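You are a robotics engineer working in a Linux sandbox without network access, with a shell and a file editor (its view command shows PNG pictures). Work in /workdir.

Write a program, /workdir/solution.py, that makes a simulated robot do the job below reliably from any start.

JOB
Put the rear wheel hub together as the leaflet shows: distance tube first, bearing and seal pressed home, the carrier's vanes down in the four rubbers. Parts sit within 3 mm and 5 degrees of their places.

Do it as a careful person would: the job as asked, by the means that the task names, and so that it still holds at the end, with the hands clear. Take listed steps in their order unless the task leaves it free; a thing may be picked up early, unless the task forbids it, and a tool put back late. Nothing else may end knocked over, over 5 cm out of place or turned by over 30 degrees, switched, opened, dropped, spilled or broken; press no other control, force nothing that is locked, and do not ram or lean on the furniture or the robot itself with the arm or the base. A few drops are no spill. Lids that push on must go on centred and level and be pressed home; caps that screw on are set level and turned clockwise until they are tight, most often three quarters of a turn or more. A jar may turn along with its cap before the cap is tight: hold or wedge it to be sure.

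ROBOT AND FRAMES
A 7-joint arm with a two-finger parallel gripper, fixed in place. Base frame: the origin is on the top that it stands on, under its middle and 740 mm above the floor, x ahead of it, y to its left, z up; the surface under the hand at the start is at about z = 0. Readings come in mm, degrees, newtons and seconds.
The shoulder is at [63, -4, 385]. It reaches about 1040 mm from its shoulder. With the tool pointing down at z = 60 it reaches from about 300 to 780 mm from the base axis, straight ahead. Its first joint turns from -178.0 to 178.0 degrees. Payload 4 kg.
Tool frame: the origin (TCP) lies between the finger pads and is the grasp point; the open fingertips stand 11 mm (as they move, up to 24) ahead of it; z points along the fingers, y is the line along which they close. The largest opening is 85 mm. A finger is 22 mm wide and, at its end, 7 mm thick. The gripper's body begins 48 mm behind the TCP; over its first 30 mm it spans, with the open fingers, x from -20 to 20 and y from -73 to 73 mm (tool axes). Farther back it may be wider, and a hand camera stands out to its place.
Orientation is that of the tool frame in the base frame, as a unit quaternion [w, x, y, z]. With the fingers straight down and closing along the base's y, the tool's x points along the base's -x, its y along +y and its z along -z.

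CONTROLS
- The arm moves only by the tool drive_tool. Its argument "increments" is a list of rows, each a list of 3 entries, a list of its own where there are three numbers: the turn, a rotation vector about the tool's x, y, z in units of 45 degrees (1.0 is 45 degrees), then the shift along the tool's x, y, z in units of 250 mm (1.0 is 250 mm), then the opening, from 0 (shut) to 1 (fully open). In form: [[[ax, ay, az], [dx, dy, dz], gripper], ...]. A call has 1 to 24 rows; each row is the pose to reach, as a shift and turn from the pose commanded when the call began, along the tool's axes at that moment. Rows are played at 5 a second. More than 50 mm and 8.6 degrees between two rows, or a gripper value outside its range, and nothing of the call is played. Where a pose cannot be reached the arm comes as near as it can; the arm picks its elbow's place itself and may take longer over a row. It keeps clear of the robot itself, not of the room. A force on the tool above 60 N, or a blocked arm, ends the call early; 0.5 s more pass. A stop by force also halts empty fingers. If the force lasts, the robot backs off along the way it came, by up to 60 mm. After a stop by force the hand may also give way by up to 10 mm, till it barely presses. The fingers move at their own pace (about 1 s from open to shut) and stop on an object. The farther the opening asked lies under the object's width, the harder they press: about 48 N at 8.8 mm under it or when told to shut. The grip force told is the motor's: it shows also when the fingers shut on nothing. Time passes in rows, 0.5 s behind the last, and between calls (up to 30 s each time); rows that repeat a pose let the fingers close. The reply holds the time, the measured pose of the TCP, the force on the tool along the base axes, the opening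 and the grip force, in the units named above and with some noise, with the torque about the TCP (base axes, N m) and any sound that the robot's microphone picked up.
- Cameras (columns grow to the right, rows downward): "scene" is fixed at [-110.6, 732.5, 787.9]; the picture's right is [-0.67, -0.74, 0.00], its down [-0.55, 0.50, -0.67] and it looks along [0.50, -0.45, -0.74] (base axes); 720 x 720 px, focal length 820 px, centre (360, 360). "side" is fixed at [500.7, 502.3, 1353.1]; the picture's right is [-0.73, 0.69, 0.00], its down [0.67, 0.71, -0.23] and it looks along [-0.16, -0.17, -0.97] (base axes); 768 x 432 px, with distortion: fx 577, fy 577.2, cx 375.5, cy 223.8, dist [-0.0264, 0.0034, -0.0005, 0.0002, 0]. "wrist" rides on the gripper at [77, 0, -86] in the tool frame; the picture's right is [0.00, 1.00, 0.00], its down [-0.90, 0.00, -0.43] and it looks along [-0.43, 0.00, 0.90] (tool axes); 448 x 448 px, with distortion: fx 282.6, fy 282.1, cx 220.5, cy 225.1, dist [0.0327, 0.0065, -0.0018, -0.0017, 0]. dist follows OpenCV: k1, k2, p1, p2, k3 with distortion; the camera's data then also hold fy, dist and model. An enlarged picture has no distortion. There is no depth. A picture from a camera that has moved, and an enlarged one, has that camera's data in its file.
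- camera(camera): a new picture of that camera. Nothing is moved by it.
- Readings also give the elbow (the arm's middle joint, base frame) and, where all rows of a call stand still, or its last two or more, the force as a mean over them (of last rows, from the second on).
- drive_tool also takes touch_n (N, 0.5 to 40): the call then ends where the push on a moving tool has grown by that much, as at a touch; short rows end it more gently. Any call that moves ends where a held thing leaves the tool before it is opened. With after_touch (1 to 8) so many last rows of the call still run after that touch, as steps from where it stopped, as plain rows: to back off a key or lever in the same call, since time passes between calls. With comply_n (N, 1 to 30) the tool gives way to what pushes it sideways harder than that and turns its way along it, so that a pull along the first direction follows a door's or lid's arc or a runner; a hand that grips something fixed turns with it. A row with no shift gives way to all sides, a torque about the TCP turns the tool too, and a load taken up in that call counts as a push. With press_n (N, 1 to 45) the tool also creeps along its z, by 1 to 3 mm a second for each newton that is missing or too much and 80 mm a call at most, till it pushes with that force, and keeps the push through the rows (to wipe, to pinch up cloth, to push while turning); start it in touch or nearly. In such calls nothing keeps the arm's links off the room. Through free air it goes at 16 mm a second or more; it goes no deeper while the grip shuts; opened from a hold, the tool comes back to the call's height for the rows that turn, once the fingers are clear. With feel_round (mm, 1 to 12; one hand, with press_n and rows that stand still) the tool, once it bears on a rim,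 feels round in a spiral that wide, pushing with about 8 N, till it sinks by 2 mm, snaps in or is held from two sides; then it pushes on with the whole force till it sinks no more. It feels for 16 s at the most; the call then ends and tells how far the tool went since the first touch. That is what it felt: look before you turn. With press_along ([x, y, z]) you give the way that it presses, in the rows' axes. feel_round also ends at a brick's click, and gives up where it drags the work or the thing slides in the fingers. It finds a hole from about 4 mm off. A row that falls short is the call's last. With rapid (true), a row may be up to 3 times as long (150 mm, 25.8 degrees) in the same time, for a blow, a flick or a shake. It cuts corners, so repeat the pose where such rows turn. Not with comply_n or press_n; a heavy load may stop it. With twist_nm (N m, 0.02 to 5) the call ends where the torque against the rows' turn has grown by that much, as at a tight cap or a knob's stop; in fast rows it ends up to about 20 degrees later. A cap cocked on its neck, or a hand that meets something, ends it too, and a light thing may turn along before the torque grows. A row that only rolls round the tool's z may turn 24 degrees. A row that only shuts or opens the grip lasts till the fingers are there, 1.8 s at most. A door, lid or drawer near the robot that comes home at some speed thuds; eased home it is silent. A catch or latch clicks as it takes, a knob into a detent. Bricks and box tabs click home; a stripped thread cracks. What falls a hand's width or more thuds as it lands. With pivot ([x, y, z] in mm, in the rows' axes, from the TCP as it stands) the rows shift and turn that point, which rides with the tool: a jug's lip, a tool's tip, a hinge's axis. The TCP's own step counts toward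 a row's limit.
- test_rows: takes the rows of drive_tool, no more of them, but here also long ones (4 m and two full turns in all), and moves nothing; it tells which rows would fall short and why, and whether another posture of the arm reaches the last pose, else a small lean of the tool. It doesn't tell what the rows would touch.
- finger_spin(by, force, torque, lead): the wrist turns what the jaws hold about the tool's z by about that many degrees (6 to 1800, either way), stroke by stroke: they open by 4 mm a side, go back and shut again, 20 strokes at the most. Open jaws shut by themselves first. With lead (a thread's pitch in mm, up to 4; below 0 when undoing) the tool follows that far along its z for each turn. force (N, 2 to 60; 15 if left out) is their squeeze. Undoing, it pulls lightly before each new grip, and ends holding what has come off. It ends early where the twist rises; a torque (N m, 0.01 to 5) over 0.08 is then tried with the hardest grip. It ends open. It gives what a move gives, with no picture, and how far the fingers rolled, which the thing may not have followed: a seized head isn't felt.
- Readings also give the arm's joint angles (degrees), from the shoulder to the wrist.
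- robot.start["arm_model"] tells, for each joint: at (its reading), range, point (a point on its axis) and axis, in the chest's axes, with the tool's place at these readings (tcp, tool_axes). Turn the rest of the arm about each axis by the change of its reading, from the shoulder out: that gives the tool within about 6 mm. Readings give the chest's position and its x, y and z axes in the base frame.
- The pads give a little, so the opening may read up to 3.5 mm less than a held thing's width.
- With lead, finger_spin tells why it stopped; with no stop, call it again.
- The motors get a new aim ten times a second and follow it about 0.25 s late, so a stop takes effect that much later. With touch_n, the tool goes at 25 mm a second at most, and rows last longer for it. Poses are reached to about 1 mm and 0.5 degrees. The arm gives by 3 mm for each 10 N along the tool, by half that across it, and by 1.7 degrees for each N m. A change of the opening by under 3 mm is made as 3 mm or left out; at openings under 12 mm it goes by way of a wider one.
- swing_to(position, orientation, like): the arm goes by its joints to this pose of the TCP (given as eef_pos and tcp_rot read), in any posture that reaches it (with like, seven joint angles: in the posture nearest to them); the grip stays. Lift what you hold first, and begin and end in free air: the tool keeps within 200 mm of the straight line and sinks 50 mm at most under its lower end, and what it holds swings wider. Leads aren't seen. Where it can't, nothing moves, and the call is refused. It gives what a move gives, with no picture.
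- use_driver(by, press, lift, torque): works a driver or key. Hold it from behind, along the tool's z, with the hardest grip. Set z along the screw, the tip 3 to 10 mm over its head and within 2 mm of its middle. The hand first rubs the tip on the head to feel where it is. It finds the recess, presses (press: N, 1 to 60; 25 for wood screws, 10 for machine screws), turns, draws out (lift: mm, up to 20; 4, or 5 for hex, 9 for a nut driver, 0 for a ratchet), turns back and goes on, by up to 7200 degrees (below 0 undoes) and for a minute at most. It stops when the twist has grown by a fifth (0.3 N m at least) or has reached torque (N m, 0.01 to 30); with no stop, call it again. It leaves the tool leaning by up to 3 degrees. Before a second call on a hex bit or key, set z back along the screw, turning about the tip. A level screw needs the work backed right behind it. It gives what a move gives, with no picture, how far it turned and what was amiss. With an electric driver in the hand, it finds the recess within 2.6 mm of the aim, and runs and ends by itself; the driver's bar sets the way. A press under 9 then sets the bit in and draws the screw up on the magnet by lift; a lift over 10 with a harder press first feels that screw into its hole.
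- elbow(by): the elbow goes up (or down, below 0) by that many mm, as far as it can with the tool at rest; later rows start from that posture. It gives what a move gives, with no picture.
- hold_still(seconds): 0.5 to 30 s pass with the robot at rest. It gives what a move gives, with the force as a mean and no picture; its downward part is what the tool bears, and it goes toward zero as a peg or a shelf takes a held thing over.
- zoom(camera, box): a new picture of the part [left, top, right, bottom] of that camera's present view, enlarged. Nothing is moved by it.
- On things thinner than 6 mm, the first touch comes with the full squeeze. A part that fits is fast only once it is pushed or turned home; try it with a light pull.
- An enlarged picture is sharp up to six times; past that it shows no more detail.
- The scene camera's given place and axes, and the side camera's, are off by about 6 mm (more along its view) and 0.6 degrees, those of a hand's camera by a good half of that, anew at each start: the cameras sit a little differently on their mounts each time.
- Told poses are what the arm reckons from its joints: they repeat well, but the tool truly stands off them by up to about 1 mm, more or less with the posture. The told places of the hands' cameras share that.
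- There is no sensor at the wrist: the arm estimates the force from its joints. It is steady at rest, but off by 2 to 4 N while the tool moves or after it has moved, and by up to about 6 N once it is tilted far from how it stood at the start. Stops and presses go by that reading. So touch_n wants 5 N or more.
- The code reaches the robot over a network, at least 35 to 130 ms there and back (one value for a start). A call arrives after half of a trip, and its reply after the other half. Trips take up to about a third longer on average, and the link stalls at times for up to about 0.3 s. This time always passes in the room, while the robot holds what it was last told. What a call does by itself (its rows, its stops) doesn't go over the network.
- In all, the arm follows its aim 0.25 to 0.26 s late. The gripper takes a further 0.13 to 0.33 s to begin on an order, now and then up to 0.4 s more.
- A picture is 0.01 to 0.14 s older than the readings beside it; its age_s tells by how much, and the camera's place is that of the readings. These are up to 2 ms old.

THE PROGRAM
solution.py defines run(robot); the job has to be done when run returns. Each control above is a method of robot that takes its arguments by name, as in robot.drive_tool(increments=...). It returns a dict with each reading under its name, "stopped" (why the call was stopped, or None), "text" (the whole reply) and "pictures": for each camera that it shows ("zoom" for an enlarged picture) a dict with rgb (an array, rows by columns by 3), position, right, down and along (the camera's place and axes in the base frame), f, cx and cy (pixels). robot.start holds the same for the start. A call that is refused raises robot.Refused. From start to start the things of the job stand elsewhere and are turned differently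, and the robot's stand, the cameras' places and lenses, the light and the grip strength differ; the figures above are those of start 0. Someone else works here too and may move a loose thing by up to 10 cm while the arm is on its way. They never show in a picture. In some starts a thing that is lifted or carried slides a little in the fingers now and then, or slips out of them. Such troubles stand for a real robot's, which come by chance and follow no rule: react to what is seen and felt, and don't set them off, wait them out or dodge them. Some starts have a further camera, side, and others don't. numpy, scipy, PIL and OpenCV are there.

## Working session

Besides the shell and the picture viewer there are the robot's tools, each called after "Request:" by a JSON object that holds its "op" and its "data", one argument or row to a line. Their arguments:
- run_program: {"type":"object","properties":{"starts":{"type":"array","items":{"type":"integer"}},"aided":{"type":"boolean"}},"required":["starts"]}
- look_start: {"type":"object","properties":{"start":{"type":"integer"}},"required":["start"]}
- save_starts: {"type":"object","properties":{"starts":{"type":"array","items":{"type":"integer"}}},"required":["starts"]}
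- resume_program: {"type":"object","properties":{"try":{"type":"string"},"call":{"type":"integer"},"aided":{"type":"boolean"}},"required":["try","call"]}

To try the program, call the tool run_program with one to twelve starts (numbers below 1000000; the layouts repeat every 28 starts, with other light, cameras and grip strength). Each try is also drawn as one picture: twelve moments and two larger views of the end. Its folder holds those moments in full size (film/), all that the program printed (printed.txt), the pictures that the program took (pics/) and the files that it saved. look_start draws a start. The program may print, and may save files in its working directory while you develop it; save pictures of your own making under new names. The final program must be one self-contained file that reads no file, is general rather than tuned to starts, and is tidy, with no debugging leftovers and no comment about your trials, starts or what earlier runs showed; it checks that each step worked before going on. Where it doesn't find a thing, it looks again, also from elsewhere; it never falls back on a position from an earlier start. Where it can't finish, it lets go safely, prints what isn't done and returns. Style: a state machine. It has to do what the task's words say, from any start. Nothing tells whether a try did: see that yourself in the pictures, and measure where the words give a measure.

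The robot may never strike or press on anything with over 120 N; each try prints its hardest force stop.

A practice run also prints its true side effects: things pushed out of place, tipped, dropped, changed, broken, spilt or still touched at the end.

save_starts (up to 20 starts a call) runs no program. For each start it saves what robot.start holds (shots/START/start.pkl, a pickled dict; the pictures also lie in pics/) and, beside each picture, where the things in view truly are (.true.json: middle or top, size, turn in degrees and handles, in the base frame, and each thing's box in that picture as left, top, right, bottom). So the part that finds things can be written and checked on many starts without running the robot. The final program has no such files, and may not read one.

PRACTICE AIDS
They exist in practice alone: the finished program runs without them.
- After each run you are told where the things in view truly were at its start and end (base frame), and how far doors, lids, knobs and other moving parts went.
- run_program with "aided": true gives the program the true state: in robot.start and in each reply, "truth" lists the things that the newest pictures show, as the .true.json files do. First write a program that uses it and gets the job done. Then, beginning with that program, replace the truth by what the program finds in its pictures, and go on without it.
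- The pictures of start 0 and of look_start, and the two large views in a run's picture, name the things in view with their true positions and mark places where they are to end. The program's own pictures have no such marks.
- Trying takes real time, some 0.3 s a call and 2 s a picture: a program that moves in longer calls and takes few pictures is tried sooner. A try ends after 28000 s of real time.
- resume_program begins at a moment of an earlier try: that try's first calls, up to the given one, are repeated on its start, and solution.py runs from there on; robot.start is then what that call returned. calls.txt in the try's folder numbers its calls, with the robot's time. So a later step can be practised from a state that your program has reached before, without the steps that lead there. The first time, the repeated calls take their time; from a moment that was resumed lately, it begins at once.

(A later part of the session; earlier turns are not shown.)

Request:
{"op": "run_program", "data": {
  "starts": [234,235,236,237,238,239,240,241,242,243,244,245]
}}

```text
start 234: the program ran to its end; ended at 688 s after 482 calls; force stops 0; side effects: none; picture: runs/071_start234/film.png
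truly, at the start (base frame, mm): rear wheel hub middle [427.0, -270.0, 39.0], turned 175.0 degrees; long distance tube middle [328.0, -425.0, 28.0], turned -80.0 degrees; sprocket carrier middle [667.0, -177.0, 27.0], turned -67.0 degrees; gold axle collar middle [609.0, -381.0, 13.0], turned 89.0 degrees; black damper rubber middle [266.0, -350.0, 14.0], turned -165.0 degrees; black damper rubber middle [265.0, -269.0, 14.0], turned -95.0 degrees; black damper rubber middle [205.0, -193.0, 14.0], turned -66.0 degrees; black damper rubber middle [194.0, -37.0, 14.0], turned 83.0 degrees; wheel bearing middle [671.0, -355.0, 6.0], turned -54.0 degrees; brown dust seal middle [429.0, -398.0, 5.0], turned 17.0 degrees; leaflet middle [469.0, 68.0, 133.0], turned 5.0 degrees
truly, at the end (base frame, mm): rear wheel hub middle [427.0, -270.0, 39.0], turned 175.0 degrees; long distance tube middle [427.0, -270.0, 42.0], turned -50.0 degrees; sprocket carrier middle [427.0, -270.0, 93.0], turned -95.0 degrees; gold axle collar middle [427.0, -270.0, 123.0], turned 84.0 degrees; black damper rubber middle [424.0, -310.0, 72.0], turned -95.0 degrees; black damper rubber middle [387.0, -267.0, 72.0], turned 175.0 degrees; black damper rubber middle [467.0, -274.0, 72.0], turned -6.0 degrees; black damper rubber middle [431.0, -230.0, 72.0], turned 85.0 degrees; wheel bearing middle [427.0, -270.0, 76.0], turned -58.0 degrees; brown dust seal middle [427.0, -270.0, 120.0], turned 55.0 degrees; leaflet middle [469.0, 68.0, 133.0], turned 5.0 degrees
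The distance tube is in its place.
The bearing is in its place.
The rubber is in its place.
Setback in approach: it is no longer where it was.
The rubber is in its place.
The rubber is in its place.
The rubber is in its place.
The sprocket carrier is in its place.
The dust seal is in its place.
The collar is in its place.
The hub is put together.

start 235: the program ran to its end; ended at 776 s after 547 calls; force stops 0; side effects: none; picture: runs/071_start235/film.png
truly, at the start (base frame, mm): rear wheel hub middle [418.0, 180.0, 39.0], turned 146.0 degrees; long distance tube middle [726.0, 233.0, 28.0], turned -128.0 degrees; sprocket carrier middle [590.0, 299.0, 27.0], turned 104.0 degrees; gold axle collar middle [559.0, -48.0, 13.0], turned -82.0 degrees; black damper rubber middle [507.0, 33.0, 14.0], turned -58.0 degrees; black damper rubber middle [331.0, -144.0, 14.0], turned 121.0 degrees; black damper rubber middle [370.0, 9.0, 14.0], turned -110.0 degrees; black damper rubber middle [225.0, 15.0, 14.0], turned -45.0 degrees; wheel bearing middle [593.0, 101.0, 6.0], turned 151.0 degrees; brown dust seal middle [778.0, 315.0, 5.0], turned 66.0 degrees; leaflet middle [263.0, 337.0, 133.0], turned 47.0 degrees
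truly, at the end (base frame, mm): rear wheel hub middle [418.0, 180.0, 39.0], turned 146.0 degrees; long distance tube middle [418.0, 180.0, 42.0], turned -123.0 degrees; sprocket carrier middle [419.0, 181.0, 93.0], turned 146.0 degrees; gold axle collar middle [418.0, 181.0, 123.0], turned -56.0 degrees; black damper rubber middle [452.0, 158.0, 72.0], turned -34.0 degrees; black damper rubber middle [385.0, 203.0, 72.0], turned 145.0 degrees; black damper rubber middle [396.0, 147.0, 72.0], turned -124.0 degrees; black damper rubber middle [441.0, 214.0, 72.0], turned 57.0 degrees; wheel bearing middle [418.0, 180.0, 76.0], turned 163.0 degrees; brown dust seal middle [419.0, 181.0, 120.0], turned 67.0 degrees; leaflet middle [263.0, 337.0, 133.0], turned 47.0 degrees
The distance tube is in its place.
The bearing is in its place.
Setback in carry: it is not in the fingers.
The rubber is in its place.
The rubber is in its place.
Setback in carry: it is not in the fingers.
The rubber is in its place.
The rubber is in its place.
The sprocket carrier is in its place.
The dust seal is in its place.
The collar is in its place.
The hub is put together.

start 236: the program ran to its end; ended at 624 s after 479 calls; force stops 0; side effects: none; picture: runs/071_start236/film.png
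truly, at the start (base frame, mm): rear wheel hub middle [250.0, 407.0, 39.0], turned 19.0 degrees; long distance tube middle [412.0, 611.0, 28.0], turned -58.0 degrees; sprocket carrier middle [199.0, 700.0, 27.0], turned -104.0 degrees; gold axle collar middle [247.0, 137.0, 13.0], turned 37.0 degrees; black damper rubber middle [114.0, 388.0, 14.0], turned 6.0 degrees; black damper rubber middle [280.0, 228.0, 14.0], turned 67.0 degrees; black damper rubber middle [383.0, 195.0, 14.0], turned -13.0 degrees; black damper rubber middle [391.0, 349.0, 14.0], turned -7.0 degrees; wheel bearing middle [345.0, 582.0, 6.0], turned -178.0 degrees; brown dust seal middle [351.0, 649.0, 5.0], turned 179.0 degrees; leaflet middle [-89.0, 462.0, 133.0], turned 100.0 degrees
truly, at the end (base frame, mm): rear wheel hub middle [250.0, 407.0, 39.0], turned 19.0 degrees; long distance tube middle [250.0, 407.0, 42.0], turned -59.0 degrees; sprocket carrier middle [251.0, 407.0, 93.0], turned -161.0 degrees; gold axle collar middle [251.0, 407.0, 123.0], turned 71.0 degrees; black damper rubber middle [237.0, 445.0, 72.0], turned 110.0 degrees; black damper rubber middle [213.0, 394.0, 72.0], turned -160.0 degrees; black damper rubber middle [289.0, 420.0, 72.0], turned 20.0 degrees; black damper rubber middle [264.0, 369.0, 72.0], turned -70.0 degrees; wheel bearing middle [250.0, 407.0, 76.0], turned -174.0 degrees; brown dust seal middle [251.0, 407.0, 120.0], turned -145.0 degrees; leaflet middle [-89.0, 462.0, 133.0], turned 100.0 degrees
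The distance tube is in its place.
The bearing is in its place.
The rubber is in its place.
The rubber is in its place.
The rubber is in its place.
The rubber is in its place.
The sprocket carrier is in its place.
The dust seal is in its place.
The collar is in its place.
The hub is put together.

start 237: the program ran to its end; ended at 826 s after 610 calls; force stops 0; side effects: none; picture: runs/071_start237/film.png
truly, at the start (base frame, mm): rear wheel hub middle [456.0, -236.0, 39.0], turned 156.0 degrees; long distance tube middle [676.0, -399.0, 28.0], turned 28.0 degrees; sprocket carrier middle [670.0, -229.0, 27.0], turned 166.0 degrees; gold axle collar middle [191.0, -124.0, 13.0], turned 108.0 degrees; black damper rubber middle [112.0, -227.0, 14.0], turned -125.0 degrees; black damper rubber middle [209.0, -256.0, 14.0], turned 77.0 degrees; black damper rubber middle [297.0, -286.0, 14.0], turned 7.0 degrees; black damper rubber middle [290.0, -116.0, 14.0], turned -106.0 degrees; wheel bearing middle [342.0, -383.0, 6.0], turned -139.0 degrees; brown dust seal middle [514.0, -412.0, 5.0], turned 180.0 degrees; white guide shoe middle [-30.0, -246.0, 9.0], turned 90.0 degrees; white guide shoe middle [-80.0, -246.0, 9.0], turned 90.0 degrees
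truly, at the end (base frame, mm): rear wheel hub middle [456.0, -236.0, 39.0], turned 156.0 degrees; long distance tube middle [456.0, -236.0, 42.0], turned -16.0 degrees; sprocket carrier middle [457.0, -236.0, 93.0], turned 156.0 degrees; gold axle collar middle [456.0, -236.0, 123.0], turned 129.0 degrees; black damper rubber middle [420.0, -220.0, 72.0], turned 156.0 degrees; black damper rubber middle [493.0, -253.0, 72.0], turned -25.0 degrees; black damper rubber middle [473.0, -200.0, 72.0], turned 66.0 degrees; black damper rubber middle [440.0, -273.0, 72.0], turned -114.0 degrees; wheel bearing middle [456.0, -236.0, 76.0], turned -105.0 degrees; brown dust seal middle [457.0, -236.0, 120.0], turned -160.0 degrees; leaflet middle [438.0, 32.0, 133.0], turned -3.0 degrees
Setback in carry: it is not in the fingers.
The distance tube is in its place.
Setback in carry: it is not in the fingers.
The bearing is in its place.
The rubber is in its place.
The rubber is in its place.
The rubber is in its place.
The rubber is in its place.
Setback in carry: it is not in the fingers.
The sprocket carrier is in its place.
The dust seal is in its place.
The collar is in its place.
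The hub is put together.

start 238: the program ran to its end; ended at 635 s after 447 calls; force stops 0; side effects: none; picture: runs/071_start238/film.png
truly, at the start (base frame, mm): rear wheel hub middle [402.0, -166.0, 39.0], turned 172.0 degrees; long distance tube middle [548.0, -184.0, 28.0], turned 69.0 degrees; sprocket carrier middle [223.0, -173.0, 27.0], turned -176.0 degrees; gold axle collar middle [621.0, -19.0, 13.0], turned -155.0 degrees; black damper rubber middle [540.0, 24.0, 14.0], turned -105.0 degrees; black damper rubber middle [699.0, 22.0, 14.0], turned -92.0 degrees; black damper rubber middle [700.0, -161.0, 14.0], turned 115.0 degrees; black damper rubber middle [568.0, -116.0, 14.0], turned -132.0 degrees; wheel bearing middle [354.0, 38.0, 6.0], turned -10.0 degrees; brown dust seal middle [248.0, 34.0, 5.0], turned -15.0 degrees; leaflet middle [412.0, -437.0, 133.0], turned -178.0 degrees
truly, at the end (base frame, mm): rear wheel hub middle [402.0, -166.0, 39.0], turned 172.0 degrees; long distance tube middle [402.0, -165.0, 42.0], turned 49.0 degrees; sprocket carrier middle [402.0, -165.0, 93.0], turned 172.0 degrees; gold axle collar middle [403.0, -165.0, 123.0], turned -178.0 degrees; black damper rubber middle [443.0, -171.0, 72.0], turned -8.0 degrees; black damper rubber middle [363.0, -160.0, 72.0], turned 172.0 degrees; black damper rubber middle [408.0, -126.0, 72.0], turned 82.0 degrees; black damper rubber middle [397.0, -206.0, 72.0], turned -98.0 degrees; wheel bearing middle [402.0, -166.0, 76.0], turned -31.0 degrees; brown dust seal middle [402.0, -165.0, 120.0], turned -52.0 degrees; leaflet middle [412.0, -437.0, 133.0], turned -178.0 degrees
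The distance tube is in its place.
The bearing is in its place.
The rubber is in its place.
The rubber is in its place.
The rubber is in its place.
The rubber is in its place.
The sprocket carrier is in its place.
The dust seal is in its place.
The collar is in its place.
The hub is put together.

start 239: the program ran to its end; ended at 681 s after 463 calls; force stops 0; side effects: none; picture: runs/071_start239/film.png
truly, at the start (base frame, mm): rear wheel hub middle [422.0, 116.0, 39.0], turned 171.0 degrees; long distance tube middle [624.0, 159.0, 28.0], turned 7.0 degrees; sprocket carrier middle [601.0, 323.0, 27.0], turned 135.0 degrees; gold axle collar middle [540.0, 41.0, 13.0], turned 155.0 degrees; black damper rubber middle [421.0, -163.0, 14.0], turned 138.0 degrees; black damper rubber middle [308.0, -20.0, 14.0], turned -13.0 degrees; black damper rubber middle [499.0, -34.0, 14.0], turned 109.0 degrees; black damper rubber middle [318.0, -131.0, 14.0], turned 154.0 degrees; wheel bearing middle [601.0, 100.0, 6.0], turned -48.0 degrees; brown dust seal middle [740.0, 231.0, 5.0], turned -103.0 degrees; white guide shoe middle [153.0, -195.0, 9.0], turned 135.0 degrees; white guide shoe middle [117.0, -230.0, 9.0], turned 135.0 degrees
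truly, at the end (base frame, mm): rear wheel hub middle [422.0, 116.0, 39.0], turned 171.0 degrees; long distance tube middle [421.0, 116.0, 42.0], turned 8.0 degrees; sprocket carrier middle [422.0, 116.0, 93.0], turned 81.0 degrees; gold axle collar middle [422.0, 116.0, 123.0], turned 177.0 degrees; black damper rubber middle [382.0, 123.0, 72.0], turned 170.0 degrees; black damper rubber middle [416.0, 76.0, 72.0], turned -99.0 degrees; black damper rubber middle [429.0, 156.0, 72.0], turned 80.0 degrees; black damper rubber middle [462.0, 110.0, 72.0], turned -8.0 degrees; wheel bearing middle [422.0, 116.0, 76.0], turned -42.0 degrees; brown dust seal middle [422.0, 116.0, 120.0], turned -137.0 degrees; leaflet middle [302.0, 360.0, 133.0], turned 43.0 degrees
The distance tube is in its place.
The bearing is in its place.
The rubber is in its place.
The rubber is in its place.
The rubber is in its place.
The rubber is in its place.
The sprocket carrier is in its place.
The dust seal is in its place.
The collar is in its place.
The hub is put together.

start 240: the program ran to its end; ended at 830 s after 568 calls; force stops 0; side effects: none; picture: runs/071_start240/film.png
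truly, at the start (base frame, mm): rear wheel hub middle [505.0, 121.0, 39.0], turned -142.0 degrees; long distance tube middle [652.0, 145.0, 28.0], turned -24.0 degrees; sprocket carrier middle [641.0, 338.0, 27.0], turned 123.0 degrees; gold axle collar middle [382.0, 68.0, 13.0], turned 3.0 degrees; black damper rubber middle [427.0, -13.0, 14.0], turned -62.0 degrees; black damper rubber middle [371.0, -113.0, 14.0], turned -34.0 degrees; black damper rubber middle [283.0, -221.0, 14.0], turned 9.0 degrees; black damper rubber middle [318.0, 18.0, 14.0], turned 158.0 degrees; wheel bearing middle [679.0, 50.0, 6.0], turned -143.0 degrees; brown dust seal middle [603.0, 195.0, 5.0], turned -26.0 degrees; leaflet middle [284.0, 398.0, 133.0], turned 35.0 degrees
truly, at the end (base frame, mm): rear wheel hub middle [505.0, 121.0, 39.0], turned -142.0 degrees; long distance tube middle [505.0, 121.0, 42.0], turned -24.0 degrees; sprocket carrier middle [505.0, 121.0, 93.0], turned 128.0 degrees; gold axle collar middle [506.0, 121.0, 123.0], turned 26.0 degrees; black damper rubber middle [530.0, 89.0, 72.0], turned -51.0 degrees; black damper rubber middle [473.0, 96.0, 72.0], turned -142.0 degrees; black damper rubber middle [537.0, 146.0, 72.0], turned 37.0 degrees; black damper rubber middle [480.0, 153.0, 72.0], turned 128.0 degrees; wheel bearing middle [505.0, 121.0, 76.0], turned -134.0 degrees; brown dust seal middle [505.0, 121.0, 120.0], turned -35.0 degrees; leaflet middle [284.0, 398.0, 133.0], turned 35.0 degrees
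The distance tube is in its place.
The bearing is in its place.
The rubber is in its place.
The rubber is in its place.
The rubber is in its place.
Setback in align: it is not in the fingers.
The rubber is in its place.
Setback in carry: it is not in the fingers.
The sprocket carrier is in its place.
The dust seal is in its place.
The collar is in its place.
The hub is put together.

start 241: the program ran to its end; ended at 625 s after 453 calls; force stops 0; side effects: none; picture: runs/071_start241/film.png
truly, at the start (base frame, mm): rear wheel hub middle [435.0, 189.0, 39.0], turned 47.0 degrees; long distance tube middle [358.0, -24.0, 28.0], turned 136.0 degrees; sprocket carrier middle [612.0, 392.0, 27.0], turned 147.0 degrees; gold axle collar middle [518.0, -19.0, 13.0], turned -114.0 degrees; black damper rubber middle [293.0, 137.0, 14.0], turned 60.0 degrees; black damper rubber middle [324.0, 48.0, 14.0], turned -38.0 degrees; black damper rubber middle [579.0, 116.0, 14.0], turned -169.0 degrees; black damper rubber middle [419.0, 15.0, 14.0], turned -84.0 degrees; wheel bearing middle [510.0, 74.0, 6.0], turned -50.0 degrees; brown dust seal middle [679.0, 207.0, 5.0], turned 106.0 degrees
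truly, at the end (base frame, mm): rear wheel hub middle [435.0, 189.0, 39.0], turned 47.0 degrees; long distance tube middle [435.0, 190.0, 42.0], turned 169.0 degrees; sprocket carrier middle [436.0, 189.0, 93.0], turned 137.0 degrees; gold axle collar middle [436.0, 189.0, 123.0], turned -82.0 degrees; black damper rubber middle [463.0, 219.0, 72.0], turned 47.0 degrees; black damper rubber middle [465.0, 162.0, 72.0], turned -43.0 degrees; black damper rubber middle [406.0, 217.0, 72.0], turned 137.0 degrees; black damper rubber middle [408.0, 160.0, 72.0], turned -133.0 degrees; wheel bearing middle [435.0, 189.0, 76.0], turned -18.0 degrees; brown dust seal middle [436.0, 189.0, 120.0], turned 122.0 degrees; leaflet middle [272.0, 370.0, 133.0], turned 50.0 degrees
The distance tube is in its place.
The bearing is in its place.
The rubber is in its place.
The rubber is in its place.
The rubber is in its place.
The rubber is in its place.
The sprocket carrier is in its place.
The dust seal is in its place.
The collar is in its place.
The hub is put together.

start 242: the program ran to its end; ended at 637 s after 461 calls; force stops 0; side effects: none; picture: runs/071_start242/film.png
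truly, at the start (base frame, mm): rear wheel hub middle [488.0, -261.0, 39.0], turned 166.0 degrees; long distance tube middle [340.0, -280.0, 28.0], turned -50.0 degrees; sprocket carrier middle [716.0, -280.0, 27.0], turned -71.0 degrees; gold axle collar middle [411.0, -120.0, 13.0], turned -152.0 degrees; black damper rubber middle [500.0, -412.0, 14.0], turned 158.0 degrees; black damper rubber middle [236.0, -302.0, 14.0], turned 16.0 degrees; black damper rubber middle [306.0, -173.0, 14.0], turned -1.0 degrees; black damper rubber middle [160.0, -210.0, 14.0], turned -161.0 degrees; wheel bearing middle [724.0, -414.0, 6.0], turned -97.0 degrees; brown dust seal middle [537.0, -133.0, 5.0], turned -19.0 degrees; white guide shoe middle [-30.0, -246.0, 9.0], turned 90.0 degrees
truly, at the end (base frame, mm): rear wheel hub middle [488.0, -261.0, 39.0], turned 166.0 degrees; long distance tube middle [488.0, -261.0, 42.0], turned -39.0 degrees; sprocket carrier middle [489.0, -262.0, 93.0], turned -104.0 degrees; gold axle collar middle [489.0, -262.0, 123.0], turned -149.0 degrees; black damper rubber middle [449.0, -251.0, 72.0], turned 167.0 degrees; black damper rubber middle [527.0, -271.0, 72.0], turned -15.0 degrees; black damper rubber middle [498.0, -222.0, 72.0], turned 76.0 degrees; black damper rubber middle [479.0, -300.0, 72.0], turned -104.0 degrees; wheel bearing middle [488.0, -261.0, 76.0], turned -138.0 degrees; brown dust seal middle [489.0, -262.0, 120.0], turned 1.0 degrees; leaflet middle [442.0, 47.0, 133.0], turned -6.0 degrees
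The distance tube is in its place.
The bearing is in its place.
The rubber is in its place.
The rubber is in its place.
The rubber is in its place.
The rubber is in its place.
The sprocket carrier is in its place.
The dust seal is in its place.
The collar is in its place.
The hub is put together.

start 243: the program ran to its end; ended at 980 s after 749 calls; force stops 0; side effects: none; picture: runs/071_start243/film.png
truly, at the start (base frame, mm): rear wheel hub middle [159.0, 407.0, 39.0], turned 89.0 degrees; long distance tube middle [274.0, 326.0, 28.0], turned 178.0 degrees; sprocket carrier middle [159.0, 585.0, 27.0], turned -178.0 degrees; gold axle collar middle [349.0, 405.0, 13.0], turned 38.0 degrees; black damper rubber middle [293.0, 238.0, 14.0], turned -42.0 degrees; black damper rubber middle [193.0, 24.0, 14.0], turned 94.0 degrees; black damper rubber middle [119.0, 238.0, 14.0], turned 88.0 degrees; black damper rubber middle [183.0, 159.0, 14.0], turned -121.0 degrees; wheel bearing middle [289.0, 544.0, 6.0], turned -91.0 degrees; brown dust seal middle [195.0, 765.0, 5.0], turned -80.0 degrees; leaflet middle [-83.0, 485.0, 133.0], turned 104.0 degrees
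truly, at the end (base frame, mm): rear wheel hub middle [159.0, 407.0, 39.0], turned 89.0 degrees; long distance tube middle [159.0, 408.0, 42.0], turned -153.0 degrees; sprocket carrier middle [159.0, 408.0, 93.0], turned 179.0 degrees; gold axle collar middle [159.0, 408.0, 123.0], turned 52.0 degrees; black damper rubber middle [199.0, 407.0, 72.0], turned -1.0 degrees; black damper rubber middle [160.0, 448.0, 72.0], turned 88.0 degrees; black damper rubber middle [118.0, 409.0, 72.0], turned 178.0 degrees; black damper rubber middle [158.0, 367.0, 72.0], turned -91.0 degrees; wheel bearing middle [159.0, 407.0, 76.0], turned -92.0 degrees; brown dust seal middle [159.0, 408.0, 120.0], turned -78.0 degrees; leaflet middle [-83.0, 485.0, 133.0], turned 104.0 degrees
The distance tube is in its place.
The bearing is in its place.
The rubber is in its place.
The rubber is in its place.
Setback in inspect_hub: a move was stopped in row 4: the arm was blocked (arm near the robot's body); the commanded pose is now the measured one.
The rubber is in its place.
The rubber is in its place.
The sprocket carrier is in its place.
The dust seal is in its place.
The collar is in its place.
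The hub is put together.

start 244: the program ran to its end; ended at 789 s after 564 calls; force stops 0; side effects: none; picture: runs/071_start244/film.png
truly, at the start (base frame, mm): rear wheel hub middle [457.0, 202.0, 39.0], turned 144.0 degrees; long distance tube middle [812.0, 361.0, 28.0], turned -26.0 degrees; sprocket carrier middle [595.0, 343.0, 27.0], turned 53.0 degrees; gold axle collar middle [425.0, 13.0, 13.0], turned 17.0 degrees; black damper rubber middle [413.0, -68.0, 14.0], turned 74.0 degrees; black damper rubber middle [315.0, 42.0, 14.0], turned 59.0 degrees; black damper rubber middle [273.0, -115.0, 14.0], turned 94.0 degrees; black damper rubber middle [173.0, 49.0, 14.0], turned -66.0 degrees; wheel bearing middle [723.0, 187.0, 6.0], turned -5.0 degrees; brown dust seal middle [592.0, 160.0, 5.0], turned -111.0 degrees; leaflet middle [275.0, 402.0, 133.0], turned 36.0 degrees
truly, at the end (base frame, mm): rear wheel hub middle [457.0, 202.0, 39.0], turned 144.0 degrees; long distance tube middle [456.0, 203.0, 42.0], turned -32.0 degrees; sprocket carrier middle [457.0, 202.0, 93.0], turned 54.0 degrees; gold axle collar middle [457.0, 202.0, 123.0], turned 39.0 degrees; black damper rubber middle [481.0, 235.0, 72.0], turned 53.0 degrees; black damper rubber middle [425.0, 226.0, 72.0], turned 144.0 degrees; black damper rubber middle [433.0, 170.0, 72.0], turned -125.0 degrees; black damper rubber middle [490.0, 179.0, 72.0], turned -35.0 degrees; wheel bearing middle [457.0, 202.0, 76.0], turned 4.0 degrees; brown dust seal middle [457.0, 202.0, 120.0], turned -100.0 degrees; leaflet middle [275.0, 402.0, 133.0], turned 36.0 degrees
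The distance tube is in its place.
The bearing is in its place.
The rubber is in its place.
The rubber is in its place.
The rubber is in its place.
Setback in align: it is not in the fingers.
The rubber is in its place.
The sprocket carrier is in its place.
Setback in approach: it is no longer where it was.
The dust seal is in its place.
The collar is in its place.
The hub is put together.

start 245: the program ran to its end; ended at 622 s after 456 calls; force stops 0; side effects: none; picture: runs/071_start245/film.png
truly, at the start (base frame, mm): rear wheel hub middle [377.0, -258.0, 39.0], turned -8.0 degrees; long distance tube middle [449.0, -84.0, 28.0], turned 109.0 degrees; sprocket carrier middle [616.0, -181.0, 27.0], turned 34.0 degrees; gold axle collar middle [81.0, -223.0, 13.0], turned 57.0 degrees; black damper rubber middle [208.0, -184.0, 14.0], turned -112.0 degrees; black damper rubber middle [76.0, -162.0, 14.0], turned -90.0 degrees; black damper rubber middle [183.0, -306.0, 14.0], turned -153.0 degrees; black damper rubber middle [330.0, -125.0, 14.0], turned 51.0 degrees; wheel bearing middle [674.0, -351.0, 6.0], turned 50.0 degrees; brown dust seal middle [551.0, -369.0, 5.0], turned 172.0 degrees
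truly, at the end (base frame, mm): rear wheel hub middle [377.0, -258.0, 39.0], turned -8.0 degrees; long distance tube middle [377.0, -257.0, 42.0], turned 128.0 degrees; sprocket carrier middle [377.0, -258.0, 93.0], turned -8.0 degrees; gold axle collar middle [377.0, -258.0, 123.0], turned 108.0 degrees; black damper rubber middle [337.0, -253.0, 72.0], turned 172.0 degrees; black damper rubber middle [417.0, -264.0, 72.0], turned -9.0 degrees; black damper rubber middle [372.0, -298.0, 72.0], turned -98.0 degrees; black damper rubber middle [383.0, -219.0, 72.0], turned 82.0 degrees; wheel bearing middle [377.0, -258.0, 76.0], turned 44.0 degrees; brown dust seal middle [377.0, -258.0, 120.0], turned 169.0 degrees; leaflet middle [442.0, 61.0, 133.0], turned -5.0 degrees
The distance tube is in its place.
The bearing is in its place.
The rubber is in its place.
The rubber is in its place.
The rubber is in its place.
The rubber is in its place.
The sprocket carrier is in its place.
The dust seal is in its place.
The collar is in its place.
The hub is put together.
```

View /workdir/runs/071_start243/film.png

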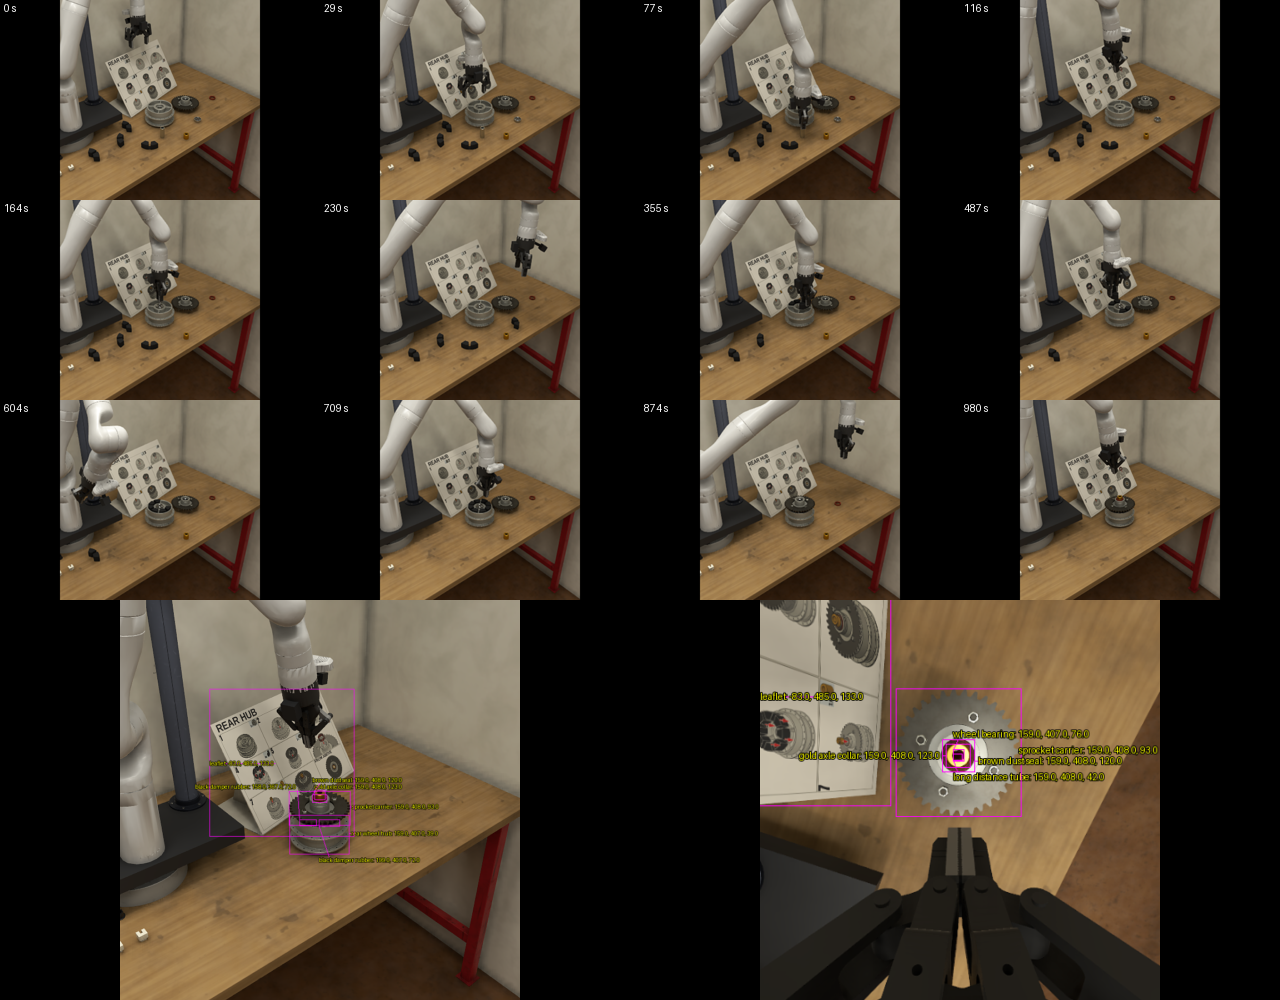

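```bash
cd /workdir && cmp solution.py /tmp/clean071.py && sed -n 1,45p solution.py; echo ...; grep -n -i "truth\|imwrite\|pickle\|debug\|trial\|start [0-9]\|earlier run\|layout\|TODO:\| open(" solution.py; grep -n "#" solution.py | sed 's/.*# /# /' | grep -v "^# ---" | cut -c1-100 | tr '\n' '|' | cut -c1-6000
```

```text
"""Puts the rear wheel hub together: tube, bearing, rubbers, carrier, seal, collar.

Lengths are in mm, angles in degrees, forces in N. A pose is a 4 x 4 matrix in
the base frame. A part's own frame lies in the middle of its top face, z up.
"""
import contextlib
import functools
import itertools
from dataclasses import dataclass, replace

import cv2
import numpy as np
from scipy.spatial.transform import Rotation


class Setback(Exception):
    """A step did not go as planned; the state machine recovers from it."""


# ---------------------------------------------------------------- poses

def pose_of(position, rotation=np.eye(3)):
    pose = np.eye(4)
    pose[:3, :3], pose[:3, 3] = rotation, position
    return pose


def rotation_of(vector):
    return Rotation.from_rotvec(vector, degrees=True).as_matrix()


def vector_of(rotation):
    return Rotation.from_matrix(rotation).as_rotvec(degrees=True)


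def twist(six):
    """The pose of a shift (first three numbers) and a rotation vector."""
    return pose_of(six[:3], rotation_of(six[3:]))


def upright(position, yaw=0.0):
    return pose_of(position, rotation_of([0, 0, yaw]))


def inverse(pose):
...
927:        place, trials = view.point_at(pixel, 12), []
935:                trials.append(((2.5 * overlap - 1.5) * min(share + 0.3, 1),
937:        found += sorted(trials, key=lambda trial: trial[0])[-1:]
# any nearer, and the elbow leans back over the base|# beyond this azimuth the arm meets the pole on its base plate|# beyond these a high elbow is near the box on that pole, and behind it|# with the wrist this far out, the elbow passes under that box|# mm that the arm gives for each N along the tool|# with the TCP this high, the fingers clear the leaflet|# with the TCP this high, the hand's body and camera clear it|# the width of what the fingers should be holding|# where the path bends round the base, its steps grow|# its round edges, as (radius, z)|# the radii between which the colour shows from above|# the score above which a fit to its edges is trusted|# the height of its top in the finished hub|# the height of the rim that its foot goes through|# between that rim and the fingertips, when it is let go|# the gripper's opening on it|# how far below its top the fingertips take it|# the tool's steepest pitch with which it can be put in|# the forces up to which it is lowered in the fingers|# the turns about its y axis in which it can lie when fallen|# of its top in the finished hub|# of the nuts' tops on it|# the middle of the orange shield on the bearing's back|# the opening that holds the seal from outside|# from the hub's axis to a seated rubber's origin|# from a rubber's origin out to the middle of the grip|# from a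 rubber's origin along its length|# its width in the grip, as a share of its free width|# An outline is an array of points on a part's edges, each with a second point just beside it.|# The camera's axes are told with more digits than the tool's quaternion.|# Upside down, a rubber or the bearing has the outline of a standing one.|# the robot's base plate|# which stands on it|# between the wrist camera's view and the fingers|# this far from where parts stand, the hand is still clear of the walls|# a quarter turn apart, with the camera clear of the bench|# the opening expected on the part|# on the way in and out|# the opening asked to hold it|# from the part's middle to the TCP, along the closing direction|# and across that direction|# whether the part can go into the hub in this grip|# the change of pitch before the part is set down again|# A pitched finger goes off centre, to keep its lower corner above the bench.|# Squashed from outside, the seal can be moved but not put in.|# the job's parts lie this near to the hub|# how far round the hub's axis strays are looked for|# Spin, TCP height, pitch and the hub's x and y in the tool frame.|# its x points into a pocket|# likely places of loose parts, as (score, part, pose)|# places where things were seen standing on the bench|# the hand's start, and where the hub seemed to be|# kinds of part that may have fallen over, and near where|# from before any part is touched|# the hub from above, when nothing lay astray on it|# The hub|# The loose parts|# On its edge a round part looks alike from both sides; the lead tells how it was set down.|# for each part|# farther out the shoulder cannot lift the carrier|# A part that catches on the rim of its seat is tried again so far along the tool's x and y.|# The last two arise where a picture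 shows too little to fit anything to.|# where the part stands on the bench|# the tool's pose when it took the part|# the part's pose in the tool frame|# where to stand the part, to take it anew|# the free room on the way there|# which of the part's seats it goes into|# since the part was let go in its seat|# whether the last press brought it home|# whether it may have been left anywhere on the hub|# those whose rubbers are pressed home|# On the sprocket the fingers have to pass by the boss.|# until it proves good|# The carrier would hide the hub, so the hub is seen from beside it.|
```

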